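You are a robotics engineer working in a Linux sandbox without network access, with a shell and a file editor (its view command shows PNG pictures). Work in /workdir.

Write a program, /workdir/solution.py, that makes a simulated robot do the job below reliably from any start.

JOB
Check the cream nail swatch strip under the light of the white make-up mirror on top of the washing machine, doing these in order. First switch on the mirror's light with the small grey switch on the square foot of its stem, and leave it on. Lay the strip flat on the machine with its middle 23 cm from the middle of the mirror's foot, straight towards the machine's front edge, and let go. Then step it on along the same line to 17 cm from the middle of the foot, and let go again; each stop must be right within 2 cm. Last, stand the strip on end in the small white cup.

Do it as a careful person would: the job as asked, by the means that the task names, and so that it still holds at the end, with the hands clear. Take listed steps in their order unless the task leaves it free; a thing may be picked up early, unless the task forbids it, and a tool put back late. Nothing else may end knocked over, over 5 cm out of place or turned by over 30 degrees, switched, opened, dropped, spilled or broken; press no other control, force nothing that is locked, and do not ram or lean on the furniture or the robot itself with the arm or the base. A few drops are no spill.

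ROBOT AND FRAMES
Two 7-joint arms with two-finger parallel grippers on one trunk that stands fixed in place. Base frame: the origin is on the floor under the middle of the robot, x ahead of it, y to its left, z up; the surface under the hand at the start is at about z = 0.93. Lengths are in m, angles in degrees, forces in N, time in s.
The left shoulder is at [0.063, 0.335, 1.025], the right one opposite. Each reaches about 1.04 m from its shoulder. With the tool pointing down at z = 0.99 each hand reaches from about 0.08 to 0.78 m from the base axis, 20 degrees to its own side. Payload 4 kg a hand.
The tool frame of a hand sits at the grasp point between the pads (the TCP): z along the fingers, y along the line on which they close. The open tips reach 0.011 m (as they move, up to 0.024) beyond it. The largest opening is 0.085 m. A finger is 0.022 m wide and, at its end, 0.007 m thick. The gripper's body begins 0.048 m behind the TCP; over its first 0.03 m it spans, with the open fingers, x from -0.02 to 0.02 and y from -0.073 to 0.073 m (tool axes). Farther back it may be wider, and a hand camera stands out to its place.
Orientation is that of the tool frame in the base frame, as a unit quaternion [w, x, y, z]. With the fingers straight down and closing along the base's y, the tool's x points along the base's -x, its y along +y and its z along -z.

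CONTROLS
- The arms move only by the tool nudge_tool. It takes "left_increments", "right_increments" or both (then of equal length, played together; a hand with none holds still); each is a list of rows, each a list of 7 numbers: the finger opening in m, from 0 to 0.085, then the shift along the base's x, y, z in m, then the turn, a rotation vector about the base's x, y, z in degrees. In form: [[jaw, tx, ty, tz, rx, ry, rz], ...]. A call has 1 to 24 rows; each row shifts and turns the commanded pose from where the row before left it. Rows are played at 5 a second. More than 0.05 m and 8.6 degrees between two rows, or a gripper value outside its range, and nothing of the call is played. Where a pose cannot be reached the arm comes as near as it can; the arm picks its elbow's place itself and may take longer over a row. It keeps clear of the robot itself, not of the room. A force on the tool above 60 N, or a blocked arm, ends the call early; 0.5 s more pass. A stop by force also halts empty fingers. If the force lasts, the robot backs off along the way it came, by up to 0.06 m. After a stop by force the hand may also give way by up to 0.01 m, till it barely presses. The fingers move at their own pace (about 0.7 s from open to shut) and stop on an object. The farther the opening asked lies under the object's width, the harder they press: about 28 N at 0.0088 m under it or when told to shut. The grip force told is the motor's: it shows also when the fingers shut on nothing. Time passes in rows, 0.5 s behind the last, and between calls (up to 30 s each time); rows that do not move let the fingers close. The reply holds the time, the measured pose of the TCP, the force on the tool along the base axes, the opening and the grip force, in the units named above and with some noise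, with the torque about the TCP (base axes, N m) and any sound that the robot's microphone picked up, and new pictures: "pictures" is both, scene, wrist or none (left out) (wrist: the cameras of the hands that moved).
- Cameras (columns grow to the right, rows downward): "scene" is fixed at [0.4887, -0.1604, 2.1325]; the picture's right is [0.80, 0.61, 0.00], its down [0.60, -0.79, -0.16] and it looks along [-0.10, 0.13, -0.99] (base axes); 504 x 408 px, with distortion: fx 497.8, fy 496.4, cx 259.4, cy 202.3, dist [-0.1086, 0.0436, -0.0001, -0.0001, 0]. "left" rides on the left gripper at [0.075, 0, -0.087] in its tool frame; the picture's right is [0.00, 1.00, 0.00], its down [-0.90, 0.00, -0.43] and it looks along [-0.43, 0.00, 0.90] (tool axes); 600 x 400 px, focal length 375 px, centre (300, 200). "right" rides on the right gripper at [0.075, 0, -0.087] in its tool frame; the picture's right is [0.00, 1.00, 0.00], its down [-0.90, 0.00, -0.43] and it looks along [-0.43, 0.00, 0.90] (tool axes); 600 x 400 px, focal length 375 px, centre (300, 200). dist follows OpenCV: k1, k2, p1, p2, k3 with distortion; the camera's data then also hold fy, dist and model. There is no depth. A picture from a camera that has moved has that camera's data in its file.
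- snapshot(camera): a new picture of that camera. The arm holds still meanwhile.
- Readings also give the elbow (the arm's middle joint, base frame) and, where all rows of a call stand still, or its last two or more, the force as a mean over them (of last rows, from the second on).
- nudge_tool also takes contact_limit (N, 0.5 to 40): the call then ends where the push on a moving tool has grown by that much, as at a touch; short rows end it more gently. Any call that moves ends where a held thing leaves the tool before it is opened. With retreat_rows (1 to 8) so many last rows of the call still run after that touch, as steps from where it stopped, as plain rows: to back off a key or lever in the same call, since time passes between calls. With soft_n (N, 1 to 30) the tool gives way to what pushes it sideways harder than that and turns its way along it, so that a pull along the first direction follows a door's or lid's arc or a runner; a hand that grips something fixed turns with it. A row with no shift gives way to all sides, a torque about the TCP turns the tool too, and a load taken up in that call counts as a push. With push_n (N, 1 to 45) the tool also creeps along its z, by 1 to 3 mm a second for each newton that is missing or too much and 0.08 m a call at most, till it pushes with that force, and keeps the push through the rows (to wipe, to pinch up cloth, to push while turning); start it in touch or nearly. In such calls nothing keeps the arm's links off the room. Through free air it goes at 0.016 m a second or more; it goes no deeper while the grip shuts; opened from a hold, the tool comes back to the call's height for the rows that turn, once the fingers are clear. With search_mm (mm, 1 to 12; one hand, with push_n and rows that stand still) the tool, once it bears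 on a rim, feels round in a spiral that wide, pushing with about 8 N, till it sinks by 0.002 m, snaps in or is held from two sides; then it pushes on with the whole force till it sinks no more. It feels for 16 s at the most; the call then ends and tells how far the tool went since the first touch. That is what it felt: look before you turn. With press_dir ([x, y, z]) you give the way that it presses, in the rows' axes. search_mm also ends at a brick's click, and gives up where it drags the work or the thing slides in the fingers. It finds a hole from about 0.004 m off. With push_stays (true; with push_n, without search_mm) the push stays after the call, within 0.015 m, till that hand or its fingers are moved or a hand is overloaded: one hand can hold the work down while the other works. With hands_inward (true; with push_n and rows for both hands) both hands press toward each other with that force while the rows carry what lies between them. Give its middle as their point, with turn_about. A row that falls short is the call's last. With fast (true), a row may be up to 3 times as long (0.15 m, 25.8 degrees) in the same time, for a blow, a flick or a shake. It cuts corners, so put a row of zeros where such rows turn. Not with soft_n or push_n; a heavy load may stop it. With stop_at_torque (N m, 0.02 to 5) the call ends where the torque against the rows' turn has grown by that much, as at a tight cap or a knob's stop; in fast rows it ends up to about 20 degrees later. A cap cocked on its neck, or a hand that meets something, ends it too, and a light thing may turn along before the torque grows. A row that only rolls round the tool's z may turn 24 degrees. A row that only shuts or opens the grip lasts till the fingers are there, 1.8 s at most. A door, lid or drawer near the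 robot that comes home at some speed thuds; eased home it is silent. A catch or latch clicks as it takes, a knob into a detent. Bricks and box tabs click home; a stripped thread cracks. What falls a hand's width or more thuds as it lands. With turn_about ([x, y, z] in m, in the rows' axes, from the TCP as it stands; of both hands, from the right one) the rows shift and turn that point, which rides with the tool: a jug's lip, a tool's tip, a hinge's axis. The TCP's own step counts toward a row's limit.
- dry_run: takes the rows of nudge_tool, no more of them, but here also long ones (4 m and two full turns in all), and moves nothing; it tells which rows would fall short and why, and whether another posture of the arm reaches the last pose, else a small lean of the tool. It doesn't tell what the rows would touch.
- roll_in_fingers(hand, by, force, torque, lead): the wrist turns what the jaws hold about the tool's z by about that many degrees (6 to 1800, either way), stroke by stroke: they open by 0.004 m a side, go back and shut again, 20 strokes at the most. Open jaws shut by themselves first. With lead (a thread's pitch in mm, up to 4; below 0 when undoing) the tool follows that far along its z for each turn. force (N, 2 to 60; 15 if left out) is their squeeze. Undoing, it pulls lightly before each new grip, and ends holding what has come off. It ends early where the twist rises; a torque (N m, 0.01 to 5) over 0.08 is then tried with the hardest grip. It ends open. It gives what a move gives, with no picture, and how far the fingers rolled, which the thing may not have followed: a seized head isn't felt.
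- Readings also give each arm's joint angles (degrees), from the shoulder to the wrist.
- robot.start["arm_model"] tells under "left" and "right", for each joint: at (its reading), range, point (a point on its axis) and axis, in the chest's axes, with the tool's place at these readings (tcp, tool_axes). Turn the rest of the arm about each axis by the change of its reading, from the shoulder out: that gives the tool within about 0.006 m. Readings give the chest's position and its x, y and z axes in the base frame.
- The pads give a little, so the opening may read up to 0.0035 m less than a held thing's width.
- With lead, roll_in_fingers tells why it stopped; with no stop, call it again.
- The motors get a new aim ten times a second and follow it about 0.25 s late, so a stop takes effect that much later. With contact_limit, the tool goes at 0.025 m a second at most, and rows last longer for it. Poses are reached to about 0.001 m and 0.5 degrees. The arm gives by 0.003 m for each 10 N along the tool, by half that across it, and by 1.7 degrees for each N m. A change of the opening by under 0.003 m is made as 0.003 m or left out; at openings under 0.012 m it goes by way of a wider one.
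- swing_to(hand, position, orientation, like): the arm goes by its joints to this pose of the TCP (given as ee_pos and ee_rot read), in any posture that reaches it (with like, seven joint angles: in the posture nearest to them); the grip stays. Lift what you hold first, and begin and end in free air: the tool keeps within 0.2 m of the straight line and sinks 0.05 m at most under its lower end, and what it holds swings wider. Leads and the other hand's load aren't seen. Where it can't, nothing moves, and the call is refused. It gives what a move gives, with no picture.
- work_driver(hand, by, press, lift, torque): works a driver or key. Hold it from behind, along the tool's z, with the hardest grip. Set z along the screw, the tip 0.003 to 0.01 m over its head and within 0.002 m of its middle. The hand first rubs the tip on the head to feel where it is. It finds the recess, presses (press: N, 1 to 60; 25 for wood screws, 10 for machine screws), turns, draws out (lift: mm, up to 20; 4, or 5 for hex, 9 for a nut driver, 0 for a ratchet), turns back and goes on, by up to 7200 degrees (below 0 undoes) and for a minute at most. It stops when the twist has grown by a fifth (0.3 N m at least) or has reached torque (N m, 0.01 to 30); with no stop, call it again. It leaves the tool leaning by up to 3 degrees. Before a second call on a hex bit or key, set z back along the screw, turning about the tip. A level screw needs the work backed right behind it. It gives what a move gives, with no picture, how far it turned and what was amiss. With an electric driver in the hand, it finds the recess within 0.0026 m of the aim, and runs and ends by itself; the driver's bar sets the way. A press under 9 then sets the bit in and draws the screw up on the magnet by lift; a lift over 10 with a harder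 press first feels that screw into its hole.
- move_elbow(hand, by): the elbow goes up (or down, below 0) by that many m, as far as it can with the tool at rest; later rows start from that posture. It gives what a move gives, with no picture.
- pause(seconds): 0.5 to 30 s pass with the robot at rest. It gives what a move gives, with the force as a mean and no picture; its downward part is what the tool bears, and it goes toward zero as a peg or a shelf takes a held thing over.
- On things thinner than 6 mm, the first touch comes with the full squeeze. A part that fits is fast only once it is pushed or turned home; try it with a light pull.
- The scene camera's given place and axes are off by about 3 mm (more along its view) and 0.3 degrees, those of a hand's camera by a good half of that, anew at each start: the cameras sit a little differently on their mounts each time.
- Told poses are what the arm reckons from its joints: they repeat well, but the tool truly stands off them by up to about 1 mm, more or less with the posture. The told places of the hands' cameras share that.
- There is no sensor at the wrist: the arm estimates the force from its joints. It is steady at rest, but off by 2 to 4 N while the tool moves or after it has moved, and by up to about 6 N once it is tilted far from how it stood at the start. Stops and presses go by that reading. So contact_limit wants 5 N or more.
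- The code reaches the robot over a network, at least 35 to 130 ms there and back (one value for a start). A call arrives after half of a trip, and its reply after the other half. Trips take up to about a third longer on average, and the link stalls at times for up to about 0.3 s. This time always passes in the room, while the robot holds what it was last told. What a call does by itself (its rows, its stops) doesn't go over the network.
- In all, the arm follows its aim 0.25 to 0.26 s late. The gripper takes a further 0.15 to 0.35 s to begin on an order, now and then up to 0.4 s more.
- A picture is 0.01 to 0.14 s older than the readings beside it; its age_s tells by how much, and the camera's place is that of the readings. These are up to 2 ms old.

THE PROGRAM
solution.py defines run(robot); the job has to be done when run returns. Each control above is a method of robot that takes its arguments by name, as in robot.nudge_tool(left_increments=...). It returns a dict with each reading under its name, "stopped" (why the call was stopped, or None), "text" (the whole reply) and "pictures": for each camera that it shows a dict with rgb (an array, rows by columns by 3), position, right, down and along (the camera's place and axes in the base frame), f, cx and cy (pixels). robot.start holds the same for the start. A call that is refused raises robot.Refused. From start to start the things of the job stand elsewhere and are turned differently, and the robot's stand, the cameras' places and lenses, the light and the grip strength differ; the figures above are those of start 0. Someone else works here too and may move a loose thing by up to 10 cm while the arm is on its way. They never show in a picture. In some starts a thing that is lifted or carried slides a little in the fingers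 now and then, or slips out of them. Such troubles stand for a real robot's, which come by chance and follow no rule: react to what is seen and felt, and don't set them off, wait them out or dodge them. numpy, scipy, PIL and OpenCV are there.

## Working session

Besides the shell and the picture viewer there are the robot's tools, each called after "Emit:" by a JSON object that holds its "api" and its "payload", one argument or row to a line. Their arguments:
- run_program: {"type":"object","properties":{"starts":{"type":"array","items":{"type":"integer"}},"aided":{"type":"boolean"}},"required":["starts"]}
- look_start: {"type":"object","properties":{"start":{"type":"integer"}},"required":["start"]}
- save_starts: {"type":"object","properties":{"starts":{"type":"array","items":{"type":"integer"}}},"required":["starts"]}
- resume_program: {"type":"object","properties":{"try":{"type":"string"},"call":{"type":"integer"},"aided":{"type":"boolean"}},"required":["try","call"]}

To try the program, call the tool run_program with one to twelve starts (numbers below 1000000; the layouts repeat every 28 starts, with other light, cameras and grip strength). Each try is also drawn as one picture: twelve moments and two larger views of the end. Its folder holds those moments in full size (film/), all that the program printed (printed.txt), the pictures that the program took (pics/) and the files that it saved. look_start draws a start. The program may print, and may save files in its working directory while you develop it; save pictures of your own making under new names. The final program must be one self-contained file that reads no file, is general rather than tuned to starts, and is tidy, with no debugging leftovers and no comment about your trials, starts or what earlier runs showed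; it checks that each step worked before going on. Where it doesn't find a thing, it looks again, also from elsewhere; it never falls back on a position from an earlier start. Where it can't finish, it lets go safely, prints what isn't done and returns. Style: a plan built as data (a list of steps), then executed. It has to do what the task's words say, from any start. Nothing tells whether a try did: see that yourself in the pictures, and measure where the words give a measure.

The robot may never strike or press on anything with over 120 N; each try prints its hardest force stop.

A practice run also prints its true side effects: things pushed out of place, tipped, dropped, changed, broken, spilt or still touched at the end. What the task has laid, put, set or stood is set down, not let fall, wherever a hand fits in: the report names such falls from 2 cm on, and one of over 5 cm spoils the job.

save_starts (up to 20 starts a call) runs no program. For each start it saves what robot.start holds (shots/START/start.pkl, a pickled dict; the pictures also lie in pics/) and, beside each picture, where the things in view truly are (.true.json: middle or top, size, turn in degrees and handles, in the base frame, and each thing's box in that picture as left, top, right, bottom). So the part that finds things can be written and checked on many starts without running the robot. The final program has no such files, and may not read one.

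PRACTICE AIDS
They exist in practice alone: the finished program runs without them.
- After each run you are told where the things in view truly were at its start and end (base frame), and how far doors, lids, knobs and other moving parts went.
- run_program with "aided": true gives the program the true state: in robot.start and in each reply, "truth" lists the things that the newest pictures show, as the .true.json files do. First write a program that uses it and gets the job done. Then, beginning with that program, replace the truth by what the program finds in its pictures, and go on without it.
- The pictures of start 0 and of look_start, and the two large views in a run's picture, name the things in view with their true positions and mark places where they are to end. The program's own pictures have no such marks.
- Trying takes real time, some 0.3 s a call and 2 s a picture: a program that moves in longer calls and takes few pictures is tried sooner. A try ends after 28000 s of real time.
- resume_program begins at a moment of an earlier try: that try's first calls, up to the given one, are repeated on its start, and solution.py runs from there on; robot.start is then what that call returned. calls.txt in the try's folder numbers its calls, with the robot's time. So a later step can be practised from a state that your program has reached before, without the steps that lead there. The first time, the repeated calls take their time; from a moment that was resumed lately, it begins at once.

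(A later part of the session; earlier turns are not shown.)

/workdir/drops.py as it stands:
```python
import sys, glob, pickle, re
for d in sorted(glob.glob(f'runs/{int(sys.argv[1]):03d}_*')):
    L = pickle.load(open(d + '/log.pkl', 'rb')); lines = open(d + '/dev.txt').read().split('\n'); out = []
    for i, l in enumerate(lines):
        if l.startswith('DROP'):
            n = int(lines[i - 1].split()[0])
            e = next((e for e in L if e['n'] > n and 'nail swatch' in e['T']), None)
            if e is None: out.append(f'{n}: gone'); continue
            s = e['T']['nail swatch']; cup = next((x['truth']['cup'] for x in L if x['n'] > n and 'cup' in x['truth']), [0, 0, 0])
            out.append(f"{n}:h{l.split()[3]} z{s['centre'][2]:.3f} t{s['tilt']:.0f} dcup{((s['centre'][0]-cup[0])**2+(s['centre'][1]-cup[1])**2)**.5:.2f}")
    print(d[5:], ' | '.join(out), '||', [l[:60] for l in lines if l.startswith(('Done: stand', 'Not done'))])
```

Emit:
{"api": "run_program", "payload": {
  "starts": [1,3,8,21,12,17],
  "aided": true
}}

```text
start 1: the program ran to its end; ended at 433 s after 174 calls; force stops 0; side effects: none; picture: runs/016_start1/film.png
truly, at the start (base frame, m): mirror light switch middle [0.748, -0.02, 0.958], turned to -0.0 degrees (shut 0.0, open 24.0); nail swatch middle [0.428, -0.126, 0.937], turned 90.0 degrees; washer top top [0.625, 0.025, 0.93], turned -90.0 degrees; rinsing cup middle [0.457, 0.168, 0.968], turned 11.0 degrees; washer power button middle [0.294, -0.155, 0.84], slid to -0.0 (shut 0.0, open 0.002); washer start button middle [0.294, -0.26, 0.84], slid to -0.0 (shut 0.0, open 0.002); washer soap drawer middle [0.377, 0.241, 0.85], slid to 0.0 (shut 0.0, open 0.2); washer program dial middle [0.286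, 0.03, 0.856], turned to -0.0 degrees (shut 0.0, open 315.0); make-up mirror head middle [0.711, 0.039, 1.13], turned to 0.0 degrees (shut 0.0, open 60.0); make-up mirror lid middle [0.681, -0.023, 0.956], turned to -0.0 degrees (shut 0.0, open 92.0); lint screen middle [0.45, -0.49, 0.954], turned 0.0 degrees; dryer water tank middle [0.368, -0.432, 0.848], slid to 0.0 (shut 0.0, open 0.2)
truly, at the end (base frame, m): mirror light switch middle [0.748, -0.018, 0.958], turned to 24.0 degrees (shut 0.0, open 24.0); nail swatch middle [0.455, 0.172, 0.989], turned -169.0 degrees; washer top top [0.625, 0.025, 0.93], turned -90.0 degrees; rinsing cup middle [0.457, 0.169, 0.968], turned 11.0 degrees; lint screen middle [0.45, -0.49, 0.954], turned 0.0 degrees; dryer water tank middle [0.368, -0.432, 0.848], slid to 0.0 (shut 0.0, open 0.2); lint ball middle [0.42, -0.65, 0.935], turned 150.0 degrees; lint ball middle [0.39, -0.69, 0.935], turned 0.0 degrees; washer soap drawer middle [0.377, 0.241, 0.85], slid to 0.0 (shut 0.0, open 0.2); dryer program dial middle [0.286, -0.645, 0.856], turned to -0.0 degrees (shut 0.0, open 315.0)
truly, parts that move: mirror light switch turns from 0 (shut) to 24 (open) degrees: -0 at the start, -0 to 24 on the way, 24 at the end; washer power button slides from 0 (shut) to 2 (open) mm: -0 at the start, -0 to -0 on the way, -0 at the end; washer start button slides from 0 (shut) to 2 (open) mm: -0 at the start, -0 to -0 on the way, -0 at the end; washer soap drawer slides from 0 (shut) to 200 (open) mm: 0 at the start, 0 to 0 on the way, 0 at the end; washer program dial turns from 0 (shut) to 315 (open) degrees: -0 at the start, -0 to -0 on the way, -0 at the end; make-up mirror head turns from 0 (shut) to 60 (open) degrees: 0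 at the start, 0 to 0 on the way, 0 at the end; make-up mirror lid turns from 0 (shut) to 92 (open) degrees: -0 at the start, -0 to -0 on the way, -0 at the end; dryer water tank slides from 0 (shut) to 200 (open) mm: 0 at the start, 0 to 0 on the way, 0 at the end

start 3: the program ran to its end; ended at 523 s after 219 calls; force stops 0; side effects: none; picture: runs/016_start3/film.png
truly, at the start (base frame, m): mirror light switch middle [0.94, -0.098, 0.958], turned to -0.0 degrees (shut 0.0, open 24.0); nail swatch middle [0.549, -0.33, 0.937], turned 90.0 degrees; washer top top [0.725, -0.025, 0.93], turned -90.0 degrees; rinsing cup middle [0.453, 0.216, 0.968], turned -112.0 degrees; washer power button middle [0.394, -0.205, 0.84], slid to -0.0 (shut 0.0, open 0.002); washer program dial middle [0.386, -0.02, 0.856], turned to -0.0 degrees (shut 0.0, open 315.0); washer soap drawer middle [0.477, 0.191, 0.85], slid to 0.0 (shut 0.0, open 0.2); washer start button middle [0.394, -0.31, 0.84], slid to -0.0 (shut 0.0, open 0.002); gel polish pot middle [0.67, -0.208, 0.939], turned 0.0 degrees
truly, at the end (base frame, m): mirror light switch middle [0.94, -0.097, 0.958], turned to 24.0 degrees (shut 0.0, open 24.0); nail swatch middle [0.454, 0.22, 0.989], turned 10.0 degrees; washer top top [0.725, -0.025, 0.93], turned -90.0 degrees; rinsing cup middle [0.453, 0.216, 0.968], turned -111.0 degrees; lint screen middle [0.55, -0.54, 0.954], turned 0.0 degrees; washer start button middle [0.394, -0.31, 0.84], slid to -0.0 (shut 0.0, open 0.002); dryer water tank middle [0.468, -0.482, 0.848], slid to 0.0 (shut 0.0, open 0.2); washer power button middle [0.394, -0.205, 0.84], slid to -0.0 (shut 0.0, open 0.002); washer soap drawer middle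 [0.477, 0.191, 0.85], slid to 0.0 (shut 0.0, open 0.2); dryer program dial middle [0.386, -0.695, 0.856], turned to -0.0 degrees (shut 0.0, open 315.0); water heater dial middle [0.535, 0.748, 0.96], turned to 90.0 degrees (shut 0.0, open 180.0)
truly, parts that move: mirror light switch turns from 0 (shut) to 24 (open) degrees: -0 at the start, -0 to 24 on the way, 24 at the end; washer power button slides from 0 (shut) to 2 (open) mm: -0 at the start, -0 to -0 on the way, -0 at the end; washer program dial turns from 0 (shut) to 315 (open) degrees: -0 at the start, -0 to -0 on the way, -0 at the end; washer soap drawer slides from 0 (shut) to 200 (open) mm: 0 at the start, 0 to 0 on the way, 0 at the end; washer start button slides from 0 (shut) to 2 (open) mm: -0 at the start, -0 to -0 on the way, -0 at the end; water heater dial turns from 0 (shut) to 180 (open) degrees: 90 at the start, 90 to 90 on the way, 90 at the end; dryer water tank slides from 0 (shut) to 200 (open) mm: 0 at the start, 0 to 0 on the way, 0 at the end; make-up mirror lid turns from 0 (shut) to 92 (open) degrees: -0 at the start, -0 to -0 on the way, -0 at the end
SB stand the strip on end in the cup: stopped in row 4 (right hand): the held thing left the tool; the commanded pose is now the measured one
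SB stand the strip on end in the cup: stopped in row 1 (right hand): the held thing left the tool; the commanded pose is now the measured one

start 8: the program ran to its end; ended at 556 s after 214 calls; force stops 0; side effects: none; picture: runs/016_start8/film.png
truly, at the start (base frame, m): mirror light switch middle [0.919, -0.045, 0.958], turned to -0.0 degrees (shut 0.0, open 24.0); nail swatch middle [0.439, 0.079, 0.937], turned 90.0 degrees; washer top top [0.675, 0.025, 0.93], turned -90.0 degrees; rinsing cup middle [0.584, 0.1, 0.968], turned 178.0 degrees; washer program dial middle [0.336, 0.03, 0.856], turned to -0.0 degrees (shut 0.0, open 315.0); washer soap drawer middle [0.427, 0.241, 0.85], slid to 0.0 (shut 0.0, open 0.2); washer power button middle [0.344, -0.155, 0.84], slid to -0.0 (shut 0.0, open 0.002); washer start button middle [0.344, -0.26, 0.84], slid to -0.0 (shut 0.0, open 0.002); gel polish pot middle [0.663, -0.26, 0.939], turned 0.0 degrees
truly, at the end (base frame, m): mirror light switch middle [0.919, -0.043, 0.958], turned to 24.0 degrees (shut 0.0, open 24.0); nail swatch middle [0.586, 0.099, 0.989], turned 110.0 degrees; washer top top [0.675, 0.025, 0.93], turned -90.0 degrees; rinsing cup middle [0.584, 0.1, 0.968], turned 178.0 degrees; lint screen middle [0.5, -0.49, 0.954], turned 0.0 degrees; dryer water tank middle [0.418, -0.432, 0.848], slid to 0.0 (shut 0.0, open 0.2); lint ball middle [0.47, -0.65, 0.935], turned 150.0 degrees; lint ball middle [0.44, -0.69, 0.935], turned 0.0 degrees; washer soap drawer middle [0.427, 0.241, 0.85], slid to 0.0 (shut 0.0, open 0.2); dryer program dial middle [0.336, -0.645, 0.856], turned to -0.0 degrees (shut 0.0, open 315.0); lint ball middle [0.57, -0.68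, 0.935], turned 100.0 degrees; lint ball middle [0.5, -0.73, 0.935], turned 50.0 degrees; gel polish pot middle [0.663, -0.26, 0.939], turned 0.0 degrees
truly, parts that move: mirror light switch turns from 0 (shut) to 24 (open) degrees: -0 at the start, -0 to 24 on the way, 24 at the end; washer program dial turns from 0 (shut) to 315 (open) degrees: -0 at the start, -0 to -0 on the way, -0 at the end; washer soap drawer slides from 0 (shut) to 200 (open) mm: 0 at the start, 0 to 0 on the way, 0 at the end; washer power button slides from 0 (shut) to 2 (open) mm: -0 at the start, -0 to -0 on the way, -0 at the end; washer start button slides from 0 (shut) to 2 (open) mm: -0 at the start, -0 to -0 on the way, -0 at the end; dryer water tank slides from 0 (shut) to 200 (open) mm: 0 at the start, 0 to 0 on the way, 0 at the end; dryer program dial turns from 0 (shut) to 315 (open) degrees: -0 at the start, -0 to -0 on the way, -0 at the end; make-up mirror lid turns from 0 (shut) to 92 (open) degrees: -0 at the start, -0 to -0 on the way, -0 at the end

start 21: the program ran to its end; ended at 620 s after 299 calls; force stops 0; side effects: none; picture: runs/016_start21/film.png
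truly, at the start (base frame, m): mirror light switch middle [0.695, 0.08, 0.958], turned to -0.0 degrees (shut 0.0, open 24.0); nail swatch middle [0.464, 0.032, 0.937], turned 90.0 degrees; washer top top [0.625, 0.025, 0.93], turned -90.0 degrees; rinsing cup middle [0.331, 0.151, 0.968], turned 91.0 degrees; make-up mirror head middle [0.658, 0.139, 1.13], turned to 0.0 degrees (shut 0.0, open 60.0); washer soap drawer middle [0.377, 0.241, 0.85], slid to 0.0 (shut 0.0, open 0.2); gel polish pot middle [0.519, -0.26, 0.939], turned 0.0 degrees; washer program dial middle [0.286, 0.03, 0.856], turned to -0.0 degrees (shut 0.0, open 315.0); make-up mirror lid middle [0.628, 0.077, 0.956], turned to -0.0 degrees (shut 0.0, open 92.0); washer power button middle [0.294, -0.155, 0.84], slid to -0.0 (shut 0.0, open 0.002); make-up mirror middle [0.658, 0.113, 1.03], turned 0.0 degrees; washer start button middle [0.294, -0.26, 0.84], slid to -0.0 (shut 0.0, open 0.002)
truly, at the end (base frame, m): mirror light switch middle [0.695, 0.082, 0.958], turned to 24.0 degrees (shut 0.0, open 24.0); nail swatch middle [0.405, 0.152, 0.937], turned -135.0 degrees; washer top top [0.625, 0.025, 0.93], turned -90.0 degrees; rinsing cup middle [0.331, 0.151, 0.968], turned 92.0 degrees; lint screen middle [0.45, -0.49, 0.954], turned 0.0 degrees; dryer water tank middle [0.368, -0.432, 0.848], slid to 0.0 (shut 0.0, open 0.2); gel polish pot middle [0.519, -0.26, 0.939], turned 0.0 degrees; lint ball middle [0.42, -0.65, 0.935], turned 150.0 degrees; washer soap drawer middle [0.377, 0.241, 0.85], slid to 0.0 (shut 0.0, open 0.2); dryer program dial middle [0.286, -0.645, 0.856], turned to -0.0 degrees (shut 0.0, open 315.0); make-up mirror head middle [0.658, 0.139, 1.13], turned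 to 0.0 degrees (shut 0.0, open 60.0)
truly, parts that move: mirror light switch turns from 0 (shut) to 24 (open) degrees: -0 at the start, -0 to 24 on the way, 24 at the end; make-up mirror head turns from 0 (shut) to 60 (open) degrees: 0 at the start, 0 to 0 on the way, 0 at the end; washer soap drawer slides from 0 (shut) to 200 (open) mm: 0 at the start, 0 to 0 on the way, 0 at the end; washer program dial turns from 0 (shut) to 315 (open) degrees: -0 at the start, -0 to -0 on the way, -0 at the end; make-up mirror lid turns from 0 (shut) to 92 (open) degrees: -0 at the start, -0 to -0 on the way, -0 at the end; washer power button slides from 0 (shut) to 2 (open) mm: -0 at the start, -0 to -0 on the way, -0 at the end; washer start button slides from 0 (shut) to 2 (open) mm: -0 at the start, -0 to -0 on the way, -0 at the end; dryer water tank slides from 0 (shut) to 200 (open) mm: 0 at the start, 0 to 0 on the way, 0 at the end
SB lay the strip 23 cm from the mirror's foot: the strip slipped out of the fingers
SB stand the strip on end in the cup: the strip isn't where it was expected
SB stand the strip on end in the cup: the strip isn't where it was expected
SB stand the strip on end in the cup: the strip isn't where it was expected
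SB stand the strip on end in the cup: not found: strip
SB stand the strip on end in the cup: the strip isn't where it was expected
SB stand the strip on end in the cup: the strip isn't where it was expected
SB stand the strip on end in the cup: not found: strip
SB stand the strip on end in the cup: the strip isn't where it was expected
SB stand the strip on end in the cup: the strip isn't where it was expected
SB stand the strip on end in the cup: the strip isn't where it was expected
SB stand the strip on end in the cup: not found: strip
Not done: stand the strip on end in the cup

start 12: the program ran to its end; ended at 588 s after 223 calls; force stops 0; side effects: none; picture: runs/016_start12/film.png
truly, at the start (base frame, m): mirror light switch middle [0.712, -0.001, 0.958], turned to -0.0 degrees (shut 0.0, open 24.0); nail swatch middle [0.52, -0.051, 0.937], turned 90.0 degrees; washer top top [0.625, -0.025, 0.93], turned -90.0 degrees; rinsing cup middle [0.461, 0.158, 0.968], turned 123.0 degrees; washer soap drawer middle [0.377, 0.191, 0.85], slid to 0.0 (shut 0.0, open 0.2); washer program dial middle [0.286, -0.02, 0.856], turned to -0.0 degrees (shut 0.0, open 315.0); make-up mirror head middle [0.675, 0.058, 1.13], turned to 0.0 degrees (shut 0.0, open 60.0); washer power button middle [0.294, -0.205, 0.84], slid to -0.0 (shut 0.0, open 0.002); make-up mirror lid middle [0.645, -0.004, 0.956], turned to -0.0 degrees (shut 0.0, open 92.0); gel polish pot middle [0.611, -0.31, 0.939], turned 0.0 degrees; washer start button middle [0.294, -0.31, 0.84], slid to -0.0 (shut 0.0, open 0.002); make-up mirror middle [0.675, 0.032, 1.03], turned 0.0 degrees
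truly, at the end (base frame, m): mirror light switch middle [0.712, 0.001, 0.958], turned to 24.0 degrees (shut 0.0, open 24.0); nail swatch middle [0.46, 0.163, 0.989], turned 0.0 degrees; washer top top [0.625, -0.025, 0.93], turned -90.0 degrees; rinsing cup middle [0.46, 0.163, 0.968], turned 126.0 degrees; lint screen middle [0.45, -0.54, 0.954], turned 0.0 degrees; dryer water tank middle [0.368, -0.482, 0.848], slid to 0.0 (shut 0.0, open 0.2); gel polish pot middle [0.611, -0.31, 0.939], turned 0.0 degrees; washer soap drawer middle [0.377, 0.191, 0.85], slid to 0.0 (shut 0.0, open 0.2); dryer program dial middle [0.286, -0.695, 0.856], turned to -0.0 degrees (shut 0.0, open 315.0)
truly, parts that move: mirror light switch turns from 0 (shut) to 24 (open) degrees: -0 at the start, -0 to 24 on the way, 24 at the end; washer soap drawer slides from 0 (shut) to 200 (open) mm: 0 at the start, 0 to 0 on the way, 0 at the end; washer program dial turns from 0 (shut) to 315 (open) degrees: -0 at the start, -0 to -0 on the way, -0 at the end; make-up mirror head turns from 0 (shut) to 60 (open) degrees: 0 at the start, 0 to 0 on the way, 0 at the end; washer power button slides from 0 (shut) to 2 (open) mm: -0 at the start, -0 to -0 on the way, -0 at the end; make-up mirror lid turns from 0 (shut) to 92 (open) degrees: -0 at the start, -0 to -0 on the way, -0 at the end; washer start button slides from 0 (shut) to 2 (open) mm: -0 at the start, -0 to -0 on the way, -0 at the end; dryer water tank slides from 0 (shut) to 200 (open) mm: 0 at the start, 0 to 0 on the way, 0 at the end
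SB stand the strip on end in the cup: the fingers didn't close on the strip
SB stand the strip on end in the cup: the strip isn't where it was expected

start 17: the program ran to its end; ended at 753 s after 446 calls; force stops 0; side effects: none; picture: runs/016_start17/film.png
truly, at the start (base frame, m): mirror light switch middle [0.739, -0.021, 0.958], turned to -0.0 degrees (shut 0.0, open 24.0); nail swatch middle [0.348, -0.25, 0.937], turned 90.0 degrees; washer top top [0.625, -0.025, 0.93], turned -90.0 degrees; rinsing cup middle [0.359, 0.081, 0.968], turned 112.0 degrees; washer soap drawer middle [0.377, 0.191, 0.85], slid to 0.0 (shut 0.0, open 0.2); make-up mirror head middle [0.702, 0.038, 1.13], turned to 0.0 degrees (shut 0.0, open 60.0); gel polish pot middle [0.521, -0.31, 0.939], turned 0.0 degrees; washer program dial middle [0.286, -0.02, 0.856], turned to -0.0 degrees (shut 0.0, open 315.0); washer power button middle [0.294, -0.205, 0.84], slid to -0.0 (shut 0.0, open 0.002); washer start button middle [0.294, -0.31, 0.84], slid to -0.0 (shut 0.0, open 0.002); make-up mirror lid middle [0.672, -0.024, 0.956], turned to -0.0 degrees (shut 0.0, open 92.0); make-up mirror middle [0.702, 0.012, 1.03], turned 0.0 degrees
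truly, at the end (base frame, m): mirror light switch middle [0.739, -0.02, 0.958], turned to 24.0 degrees (shut 0.0, open 24.0); nail swatch middle [0.374, -0.039, 0.937], turned 66.0 degrees; washer top top [0.625, -0.025, 0.93], turned -90.0 degrees; rinsing cup middle [0.331, 0.027, 0.968], turned 110.0 degrees; lint screen middle [0.45, -0.54, 0.954], turned 0.0 degrees; gel polish pot middle [0.521, -0.31, 0.939], turned 0.0 degrees; dryer water tank middle [0.368, -0.482, 0.848], slid to 0.0 (shut 0.0, open 0.2); washer soap drawer middle [0.377, 0.191, 0.85], slid to 0.0 (shut 0.0, open 0.2); dryer program dial middle [0.286, -0.695, 0.856], turned to -0.0 degrees (shut 0.0, open 315.0)
truly, parts that move: mirror light switch turns from 0 (shut) to 24 (open) degrees: -0 at the start, -0 to 24 on the way, 24 at the end; washer soap drawer slides from 0 (shut) to 200 (open) mm: 0 at the start, 0 to 0 on the way, 0 at the end; make-up mirror head turns from 0 (shut) to 60 (open) degrees: 0 at the start, 0 to 0 on the way, 0 at the end; washer program dial turns from 0 (shut) to 315 (open) degrees: -0 at the start, -0 to -0 on the way, -0 at the end; washer power button slides from 0 (shut) to 2 (open) mm: -0 at the start, -0 to -0 on the way, -0 at the end; washer start button slides from 0 (shut) to 2 (open) mm: -0 at the start, -0 to -0 on the way, -0 at the end; make-up mirror lid turns from 0 (shut) to 92 (open) degrees: -0 at the start, -0 to -0 on the way, -0 at the end; dryer water tank slides from 0 (shut) to 200 (open) mm: 0 at the start, 0 to 0 on the way, 0 at the end
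SB lay the strip 23 cm from the mirror's foot: the strip isn't where it was expected
SB lay the strip 23 cm from the mirror's foot: the strip isn't where it was expected
SB stand the strip on end in the cup: there is no way to the strip
SB stand the strip on end in the cup: not found: strip
SB stand the strip on end in the cup: not found: strip
SB stand the strip on end in the cup: not found: strip
SB stand the strip on end in the cup: not found: strip
SB stand the strip on end in the cup: not found: strip
SB stand the strip on end in the cup: not found: strip
SB stand the strip on end in the cup: not found: strip
SB stand the strip on end in the cup: not found: strip
Not done: stand the strip on end in the cup
```

```bash
cd /workdir; export OMP_NUM_THREADS=1; python3 drops.py 16; python3 brief.py 16 21 17 12
```

```text
016_start1 64:h0.067 z0.937 t0 dcup0.15 | 80:h0.088 z0.937 t0 dcup0.13 | 97:h0.101 z0.937 t178 dcup0.08 | 133:h0.094 z0.937 t178 dcup0.24 | 150:h0.086 z0.937 t178 dcup0.20 || ['Done: stand the strip on end in the cup']
016_start12 64:h0.107 z0.937 t178 dcup0.09 | 102:h0.107 z0.937 t178 dcup0.05 | 137:h0.111 z0.937 t178 dcup0.12 | 153:h0.084 z0.937 t178 dcup0.15 | 194:h0.083 z0.945 t90 dcup0.14 || ['Done: stand the strip on end in the cup']
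016_start17 86:h0.084 z0.937 t0 dcup0.14 | 124:h0.1 z0.937 t178 dcup0.14 | 156:h0.082 z0.937 t178 dcup0.08 || ['Not done: stand the strip on end in the cup']
016_start21 104:h0.103 z0.937 t178 dcup0.07 || ['Not done: stand the strip on end in the cup']
016_start3 62:h0.111 z0.937 t178 dcup0.22 | 79:h0.068 z0.937 t0 dcup0.14 | 110:h0.083 z0.937 t0 dcup0.18 | 127:h0.089 z0.937 t0 dcup0.12 | 162:h0.057 z0.937 t0 dcup0.19 || ['Done: stand the strip on end in the cup']
016_start8 65:h0.101 z0.937 t178 dcup0.09 | 99:h0.101 z0.937 t178 dcup0.06 | 133:h0.084 z0.937 t0 dcup0.09 | 171:h0.105 z0.937 t178 dcup0.16 | 188:h0.104 z0.937 t0 dcup0.13 || ['Done: stand the strip on end in the cup']
== runs/016_start12
3:Cright,1.0472,0.8727 5:mirror 0.1 e[ 0.8 -0.8] lit False 9:low 0.0267 14:mirror 0.2 e[ 0.1 -1. ] lit True DONE
 15:Cleft,0.,0.5236,0.,0.,0. 19:strip 0.0 e[-1.3 -1.1] 32:strip -0.2 e[-0.8 -0.9] DONE
 34:Cleft,0.,0.7854,0.,0.,0. 36:strip -0.4 e[-1.5 -1.1] 49:strip -0.2 e[-1.6 -0.8] DONE
 51:Cleft,0.,0.8378,-0.039,0.,0.6981,3.1416,-0.06 51:Cleft,0.,0.8378,-0.039,0.,0.6981,3.1416,-0.06 53:strip -0.2 e[-1. -0.9] 60:Cleft,0.6981,3.1416,-0.06 64:K WHILE TRYING TO STAND THE STRIP ON END IN THE CUP: DROPPED 67:CNone 67:Cleft,0.,0.8378,-0.039,0.,0.,3.1416,-0.06 67:Cleft,3.1416,-0.2618,0.,0.004,-3.1416 67:Cleft,3.1416,-0.2618,0.,0.004,-3.1416 70:strip 105.8 e[ 1.7 -0.5] 70:Cleft,3.1416,-0.2618,0.,0.,-3.1416 72:strip 105.8 e[1.7 0.1] 86:strip -179.1 e[0.6 1.1] 86:Cright,0.,0.6981,-0.039,0.,1.3963,3.1416,0.06 91:strip -179.8 e[-0.7 -2.3] 98:Cright,1.3963,3.1416,0.06 102:K WHILE TRYING TO STAND THE STRIP ON END IN THE CUP: DROPPED 105:CNone 105:Cright,0.,0.5236,-0.039,0.,1.3963,3.1416,0.06 105:Cright,3.1416,0.,-0.035,0.,3.1416 105:Cright,3.1416,0.,-0.035,0.,3.1416 108:strip -45.6 e[ 0.1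 -1.1] 121:strip 0.6 e[-0.5 -0.2] 121:Cleft,0.,0.5236,-0.039,0.,-1.3963,-3.1416,-0.06 126:strip 0.0 e[-0.7 -1.4] 133:Cleft,-1.3963,-3.1416,-0.06 137:K WHILE TRYING TO STAND THE STRIP ON END IN THE CUP: DROPPED 140:Cright,0.,0.6981,-0.039,0.,0.3491,-3.1416,-0.06 140:Cright,0.,0.6981,-0.039,0.,0.3491,-3.1416,-0.06 142:strip -156.2 e[-0.9 -2.2] 149:Cright,0.3491,-3.1416,-0.06 153:K WHILE TRYING TO STAND THE STRIP ON END IN THE CUP: DROPPED 159:Cright,3.1416,0.8378,-0.039,0.,0.,-3.1416,-0.06 159:Cright,3.1416,0.8378,-0.039,0.,0.,-3.1416,-0.06 162:strip -62.9 e[ 8.8 -19.1] 167:RIP ON END IN THE CUP: THE FINGERS DIDN'T CLOSE ON THE STRIP 172:Cright,3.1416,0.8378,-0.039,0.,0.3491,-3.1416,-0.06 172:Cright,3.1416,0.8378,-0.039,0.,0.3491,-3.1416,-0.06 175:RIP ON END IN THE CUP: THE STRIP ISN'T WHERE IT WAS EXPECTED 181:Cright,3.1416,0.8378,-0.039,0.,0.3491,-3.1416,-0.06 181:Cright,3.1416,0.8378,-0.039,0.,0.3491,-3.1416,-0.06 183:strip 99.6 e[ 0.3 -3.5] 190:Cright,0.3491,-3.1416,-0.06 194:K WHILE TRYING TO STAND THE STRIP ON END IN THE CUP: DROPPED 200:Cright,0.,0.8378,-0.039,0.,0.3491,-3.1416,-0.06 200:Cright,0.,0.8378,-0.039,0.,0.3491,-3.1416,-0.06 203:strip 77.6 e[ 1.6 -2.6] 210:Cright,0.,-3.1416,-0.06 213:cup 0.0 e[0.8 0.3] 217:low 0.006 223:incup True DONE
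== runs/016_start17
3:Cright,1.0472,0.8727 5:mirror -0.4 e[-1.7 1.6] lit False 9:low 0.0253 14:mirror -0.2 e[-1.4 2.4] lit True DONE
 15:Cright,0.,0.,-0.02,0.,0. 17:ROM THE MIRROR'S FOOT: THE STRIP ISN'T WHERE IT WAS EXPECTED 25:Cright,0.,0.,-0.02,0.,0. 27:ROM THE MIRROR'S FOOT: THE STRIP ISN'T WHERE IT WAS EXPECTED 35:Cright,0.,0.,0.,0.,3.1416 37:strip -0.5 e[-1.3 2.5] 51:strip -179.8 e[-1.2 -1.3] DONE
 53:Cleft,0.,0.7854,0.02,0.,0. 58:strip -180.0 e[-0.4 -3.5] 71:strip 178.5 e[-1.2 -3.5] DONE
 73:Cleft,0.,0.6981,-0.039,0.,-2.0944,-3.1416,0.06 73:Cleft,0.,0.6981,-0.039,0.,-2.0944,-3.1416,0.06 75:strip -181.2 e[-2.4 -3.8] 82:Cleft,-2.0944,-3.1416,0.06 86:K WHILE TRYING TO STAND THE STRIP ON END IN THE CUP: DROPPED 88:LEFT('cup' 88:Cright,0.,0.5236,-0.039,0.,1.7453,3.1416,-0.06 88:Cright,0.,0.5236,-0.039,0.,1.7453,3.1416,-0.06 90:strip -152.7 e[-2.9 2. ] 90:CNone 90:ND THE STRIP ON END IN THE CUP: THERE IS NO WAY TO THE STRIP 93:CNone 93:Cleft,0.,0.8378,-0.039,0.,-2.0944,-3.1416,0.06 93:Cright,0.,0.2618,-0.02,0.,0. 93:Cright,0.,0.2618,-0.02,0.,0. 95:strip -152.0 e[-2.4 2.3] 108:strip -179.3 e[-1.4 2.3] 108:Cleft,0.,0.8378,-0.039,0.,-2.0944,-3.1416,0.06 113:strip -180.4 e[-1.3 -3.1] 120:Cleft,-2.0944,-3.1416,0.06 124:K WHILE TRYING TO STAND THE STRIP ON END IN THE CUP: DROPPED 141:Cright,0.,0.5236,-0.039,0.,1.7453,3.1416,0.06 141:Cright,0.,0.5236,-0.039,0.,1.7453,3.1416,0.06 145:strip 170.0 e[-2.  2.3] 152:Cright,1.7453,3.1416,0.06 156:K WHILE TRYING TO STAND THE STRIP ON END IN THE CUP: DROPPED 192:incup False 192:RYING TO STAND THE STRIP ON END IN THE CUP: NOT FOUND: STRIP 228:incup False 228:RYING TO STAND THE STRIP ON END IN THE CUP: NOT FOUND: STRIP 264:incup False 264:RYING TO STAND THE STRIP ON END IN THE CUP: NOT FOUND: STRIP 300:incup False 300:RYING TO STAND THE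 STRIP ON END IN THE CUP: NOT FOUND: STRIP 336:incup False 336:RYING TO STAND THE STRIP ON END IN THE CUP: NOT FOUND: STRIP 372:incup False 372:RYING TO STAND THE STRIP ON END IN THE CUP: NOT FOUND: STRIP 408:incup False 408:RYING TO STAND THE STRIP ON END IN THE CUP: NOT FOUND: STRIP 444:incup False 444:RYING TO STAND THE STRIP ON END IN THE CUP: NOT FOUND: STRIP 446:NOT DONE: STAND THE STRIP ON END IN THE CUP
== runs/016_start21
3:Cright,1.0472,0.8727 5:mirror -0.2 e[2. 1.6] lit False 9:low 0.0265 14:mirror 0.0 e[1.4 1.5] lit True DONE
 15:Cleft,0.,0.,-0.02,0.,0. 19:strip 0.4 e[-0.4 -0.7] 27:STOP stopped in row 1 (left hand): the held thing left the tool; the commanded pose is now the  27:low 0.0314 27:FROM THE MIRROR'S FOOT: THE STRIP SLIPPED OUT OF THE FINGERS 33:Cleft,0.,0.,0.,0.,0. 36:strip -12.8 e[-0.6 -1. ] 49:strip 0.4 e[-0. -0.5] DONE
 51:Cright,3.1416,0.,0.02,0.,3.1416 56:strip 0.0 e[-1.2 2.5] 69:strip 0.0 e[-1.3 2.3] DONE
 71:CNone 71:Cleft,0.,0.6981,-0.039,0.,-2.0944,-3.1416,0.06 71:Cleft,0.,0.5236,0.,0.,0. 71:Cleft,0.,0.5236,0.,0.,0. 76:strip 0.2 e[-0.3 0. ] 89:strip 0.2 e[-0.2 -0.3] 89:Cright,0.,0.8378,-0.039,0.,2.0944,3.1416,-0.06 93:strip -0.2 e[-1. -0.] 100:Cright,2.0944,3.1416,-0.06 104:K WHILE TRYING TO STAND THE STRIP ON END IN THE CUP: DROPPED 106:Cright,3.1416,0.8378,-0.039,0.,1.3963,3.1416,-0.06 106:Cright,3.1416,0.8378,-0.039,0.,1.3963,3.1416,-0.06 110:RIP ON END IN THE CUP: THE STRIP ISN'T WHERE IT WAS EXPECTED 124:Cright,3.1416,0.8378,-0.039,0.,1.3963,3.1416,-0.06 124:Cright,3.1416,0.8378,-0.039,0.,1.3963,3.1416,-0.06 129:RIP ON END IN THE CUP: THE STRIP ISN'T WHERE IT WAS EXPECTED 132:Cright,3.1416,0.8378,-0.039,0.,1.7453,3.1416,-0.06 132:Cright,3.1416,0.8378,-0.039,0.,1.7453,3.1416,-0.06 134:RIP ON END IN THE CUP: THE STRIP ISN'T WHERE IT WAS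 EXPECTED 170:incup False 170:RYING TO STAND THE STRIP ON END IN THE CUP: NOT FOUND: STRIP 173:Cright,3.1416,0.8378,-0.039,0.,2.0944,3.1416,-0.06 173:Cright,3.1416,0.8378,-0.039,0.,2.0944,3.1416,-0.06 176:RIP ON END IN THE CUP: THE STRIP ISN'T WHERE IT WAS EXPECTED 190:Cright,3.1416,0.8378,-0.039,0.,1.7453,3.1416,0.06 190:Cright,3.1416,0.8378,-0.039,0.,1.7453,3.1416,0.06 195:RIP ON END IN THE CUP: THE STRIP ISN'T WHERE IT WAS EXPECTED 231:incup False 231:RYING TO STAND THE STRIP ON END IN THE CUP: NOT FOUND: STRIP 234:Cright,3.1416,0.8378,-0.039,0.,1.7453,3.1416,0.06 234:Cright,3.1416,0.8378,-0.039,0.,1.7453,3.1416,0.06 237:RIP ON END IN THE CUP: THE STRIP ISN'T WHERE IT WAS EXPECTED 251:Cright,3.1416,0.8378,-0.039,0.,1.3963,3.1416,-0.06 251:Cright,3.1416,0.8378,-0.039,0.,1.3963,3.1416,-0.06 256:RIP ON END IN THE CUP: THE STRIP ISN'T WHERE IT WAS EXPECTED 259:Cright,3.1416,0.5236,-0.039,0.,2.0944,3.1416,0.06 259:Cright,3.1416,0.5236,-0.039,0.,2.0944,3.1416,0.06 261:RIP ON END IN THE CUP: THE STRIP ISN'T WHERE IT WAS EXPECTED 297:incup False 297:RYING TO STAND THE STRIP ON END IN THE CUP: NOT FOUND: STRIP 299:NOT DONE: STAND THE STRIP ON END IN THE CUP
```

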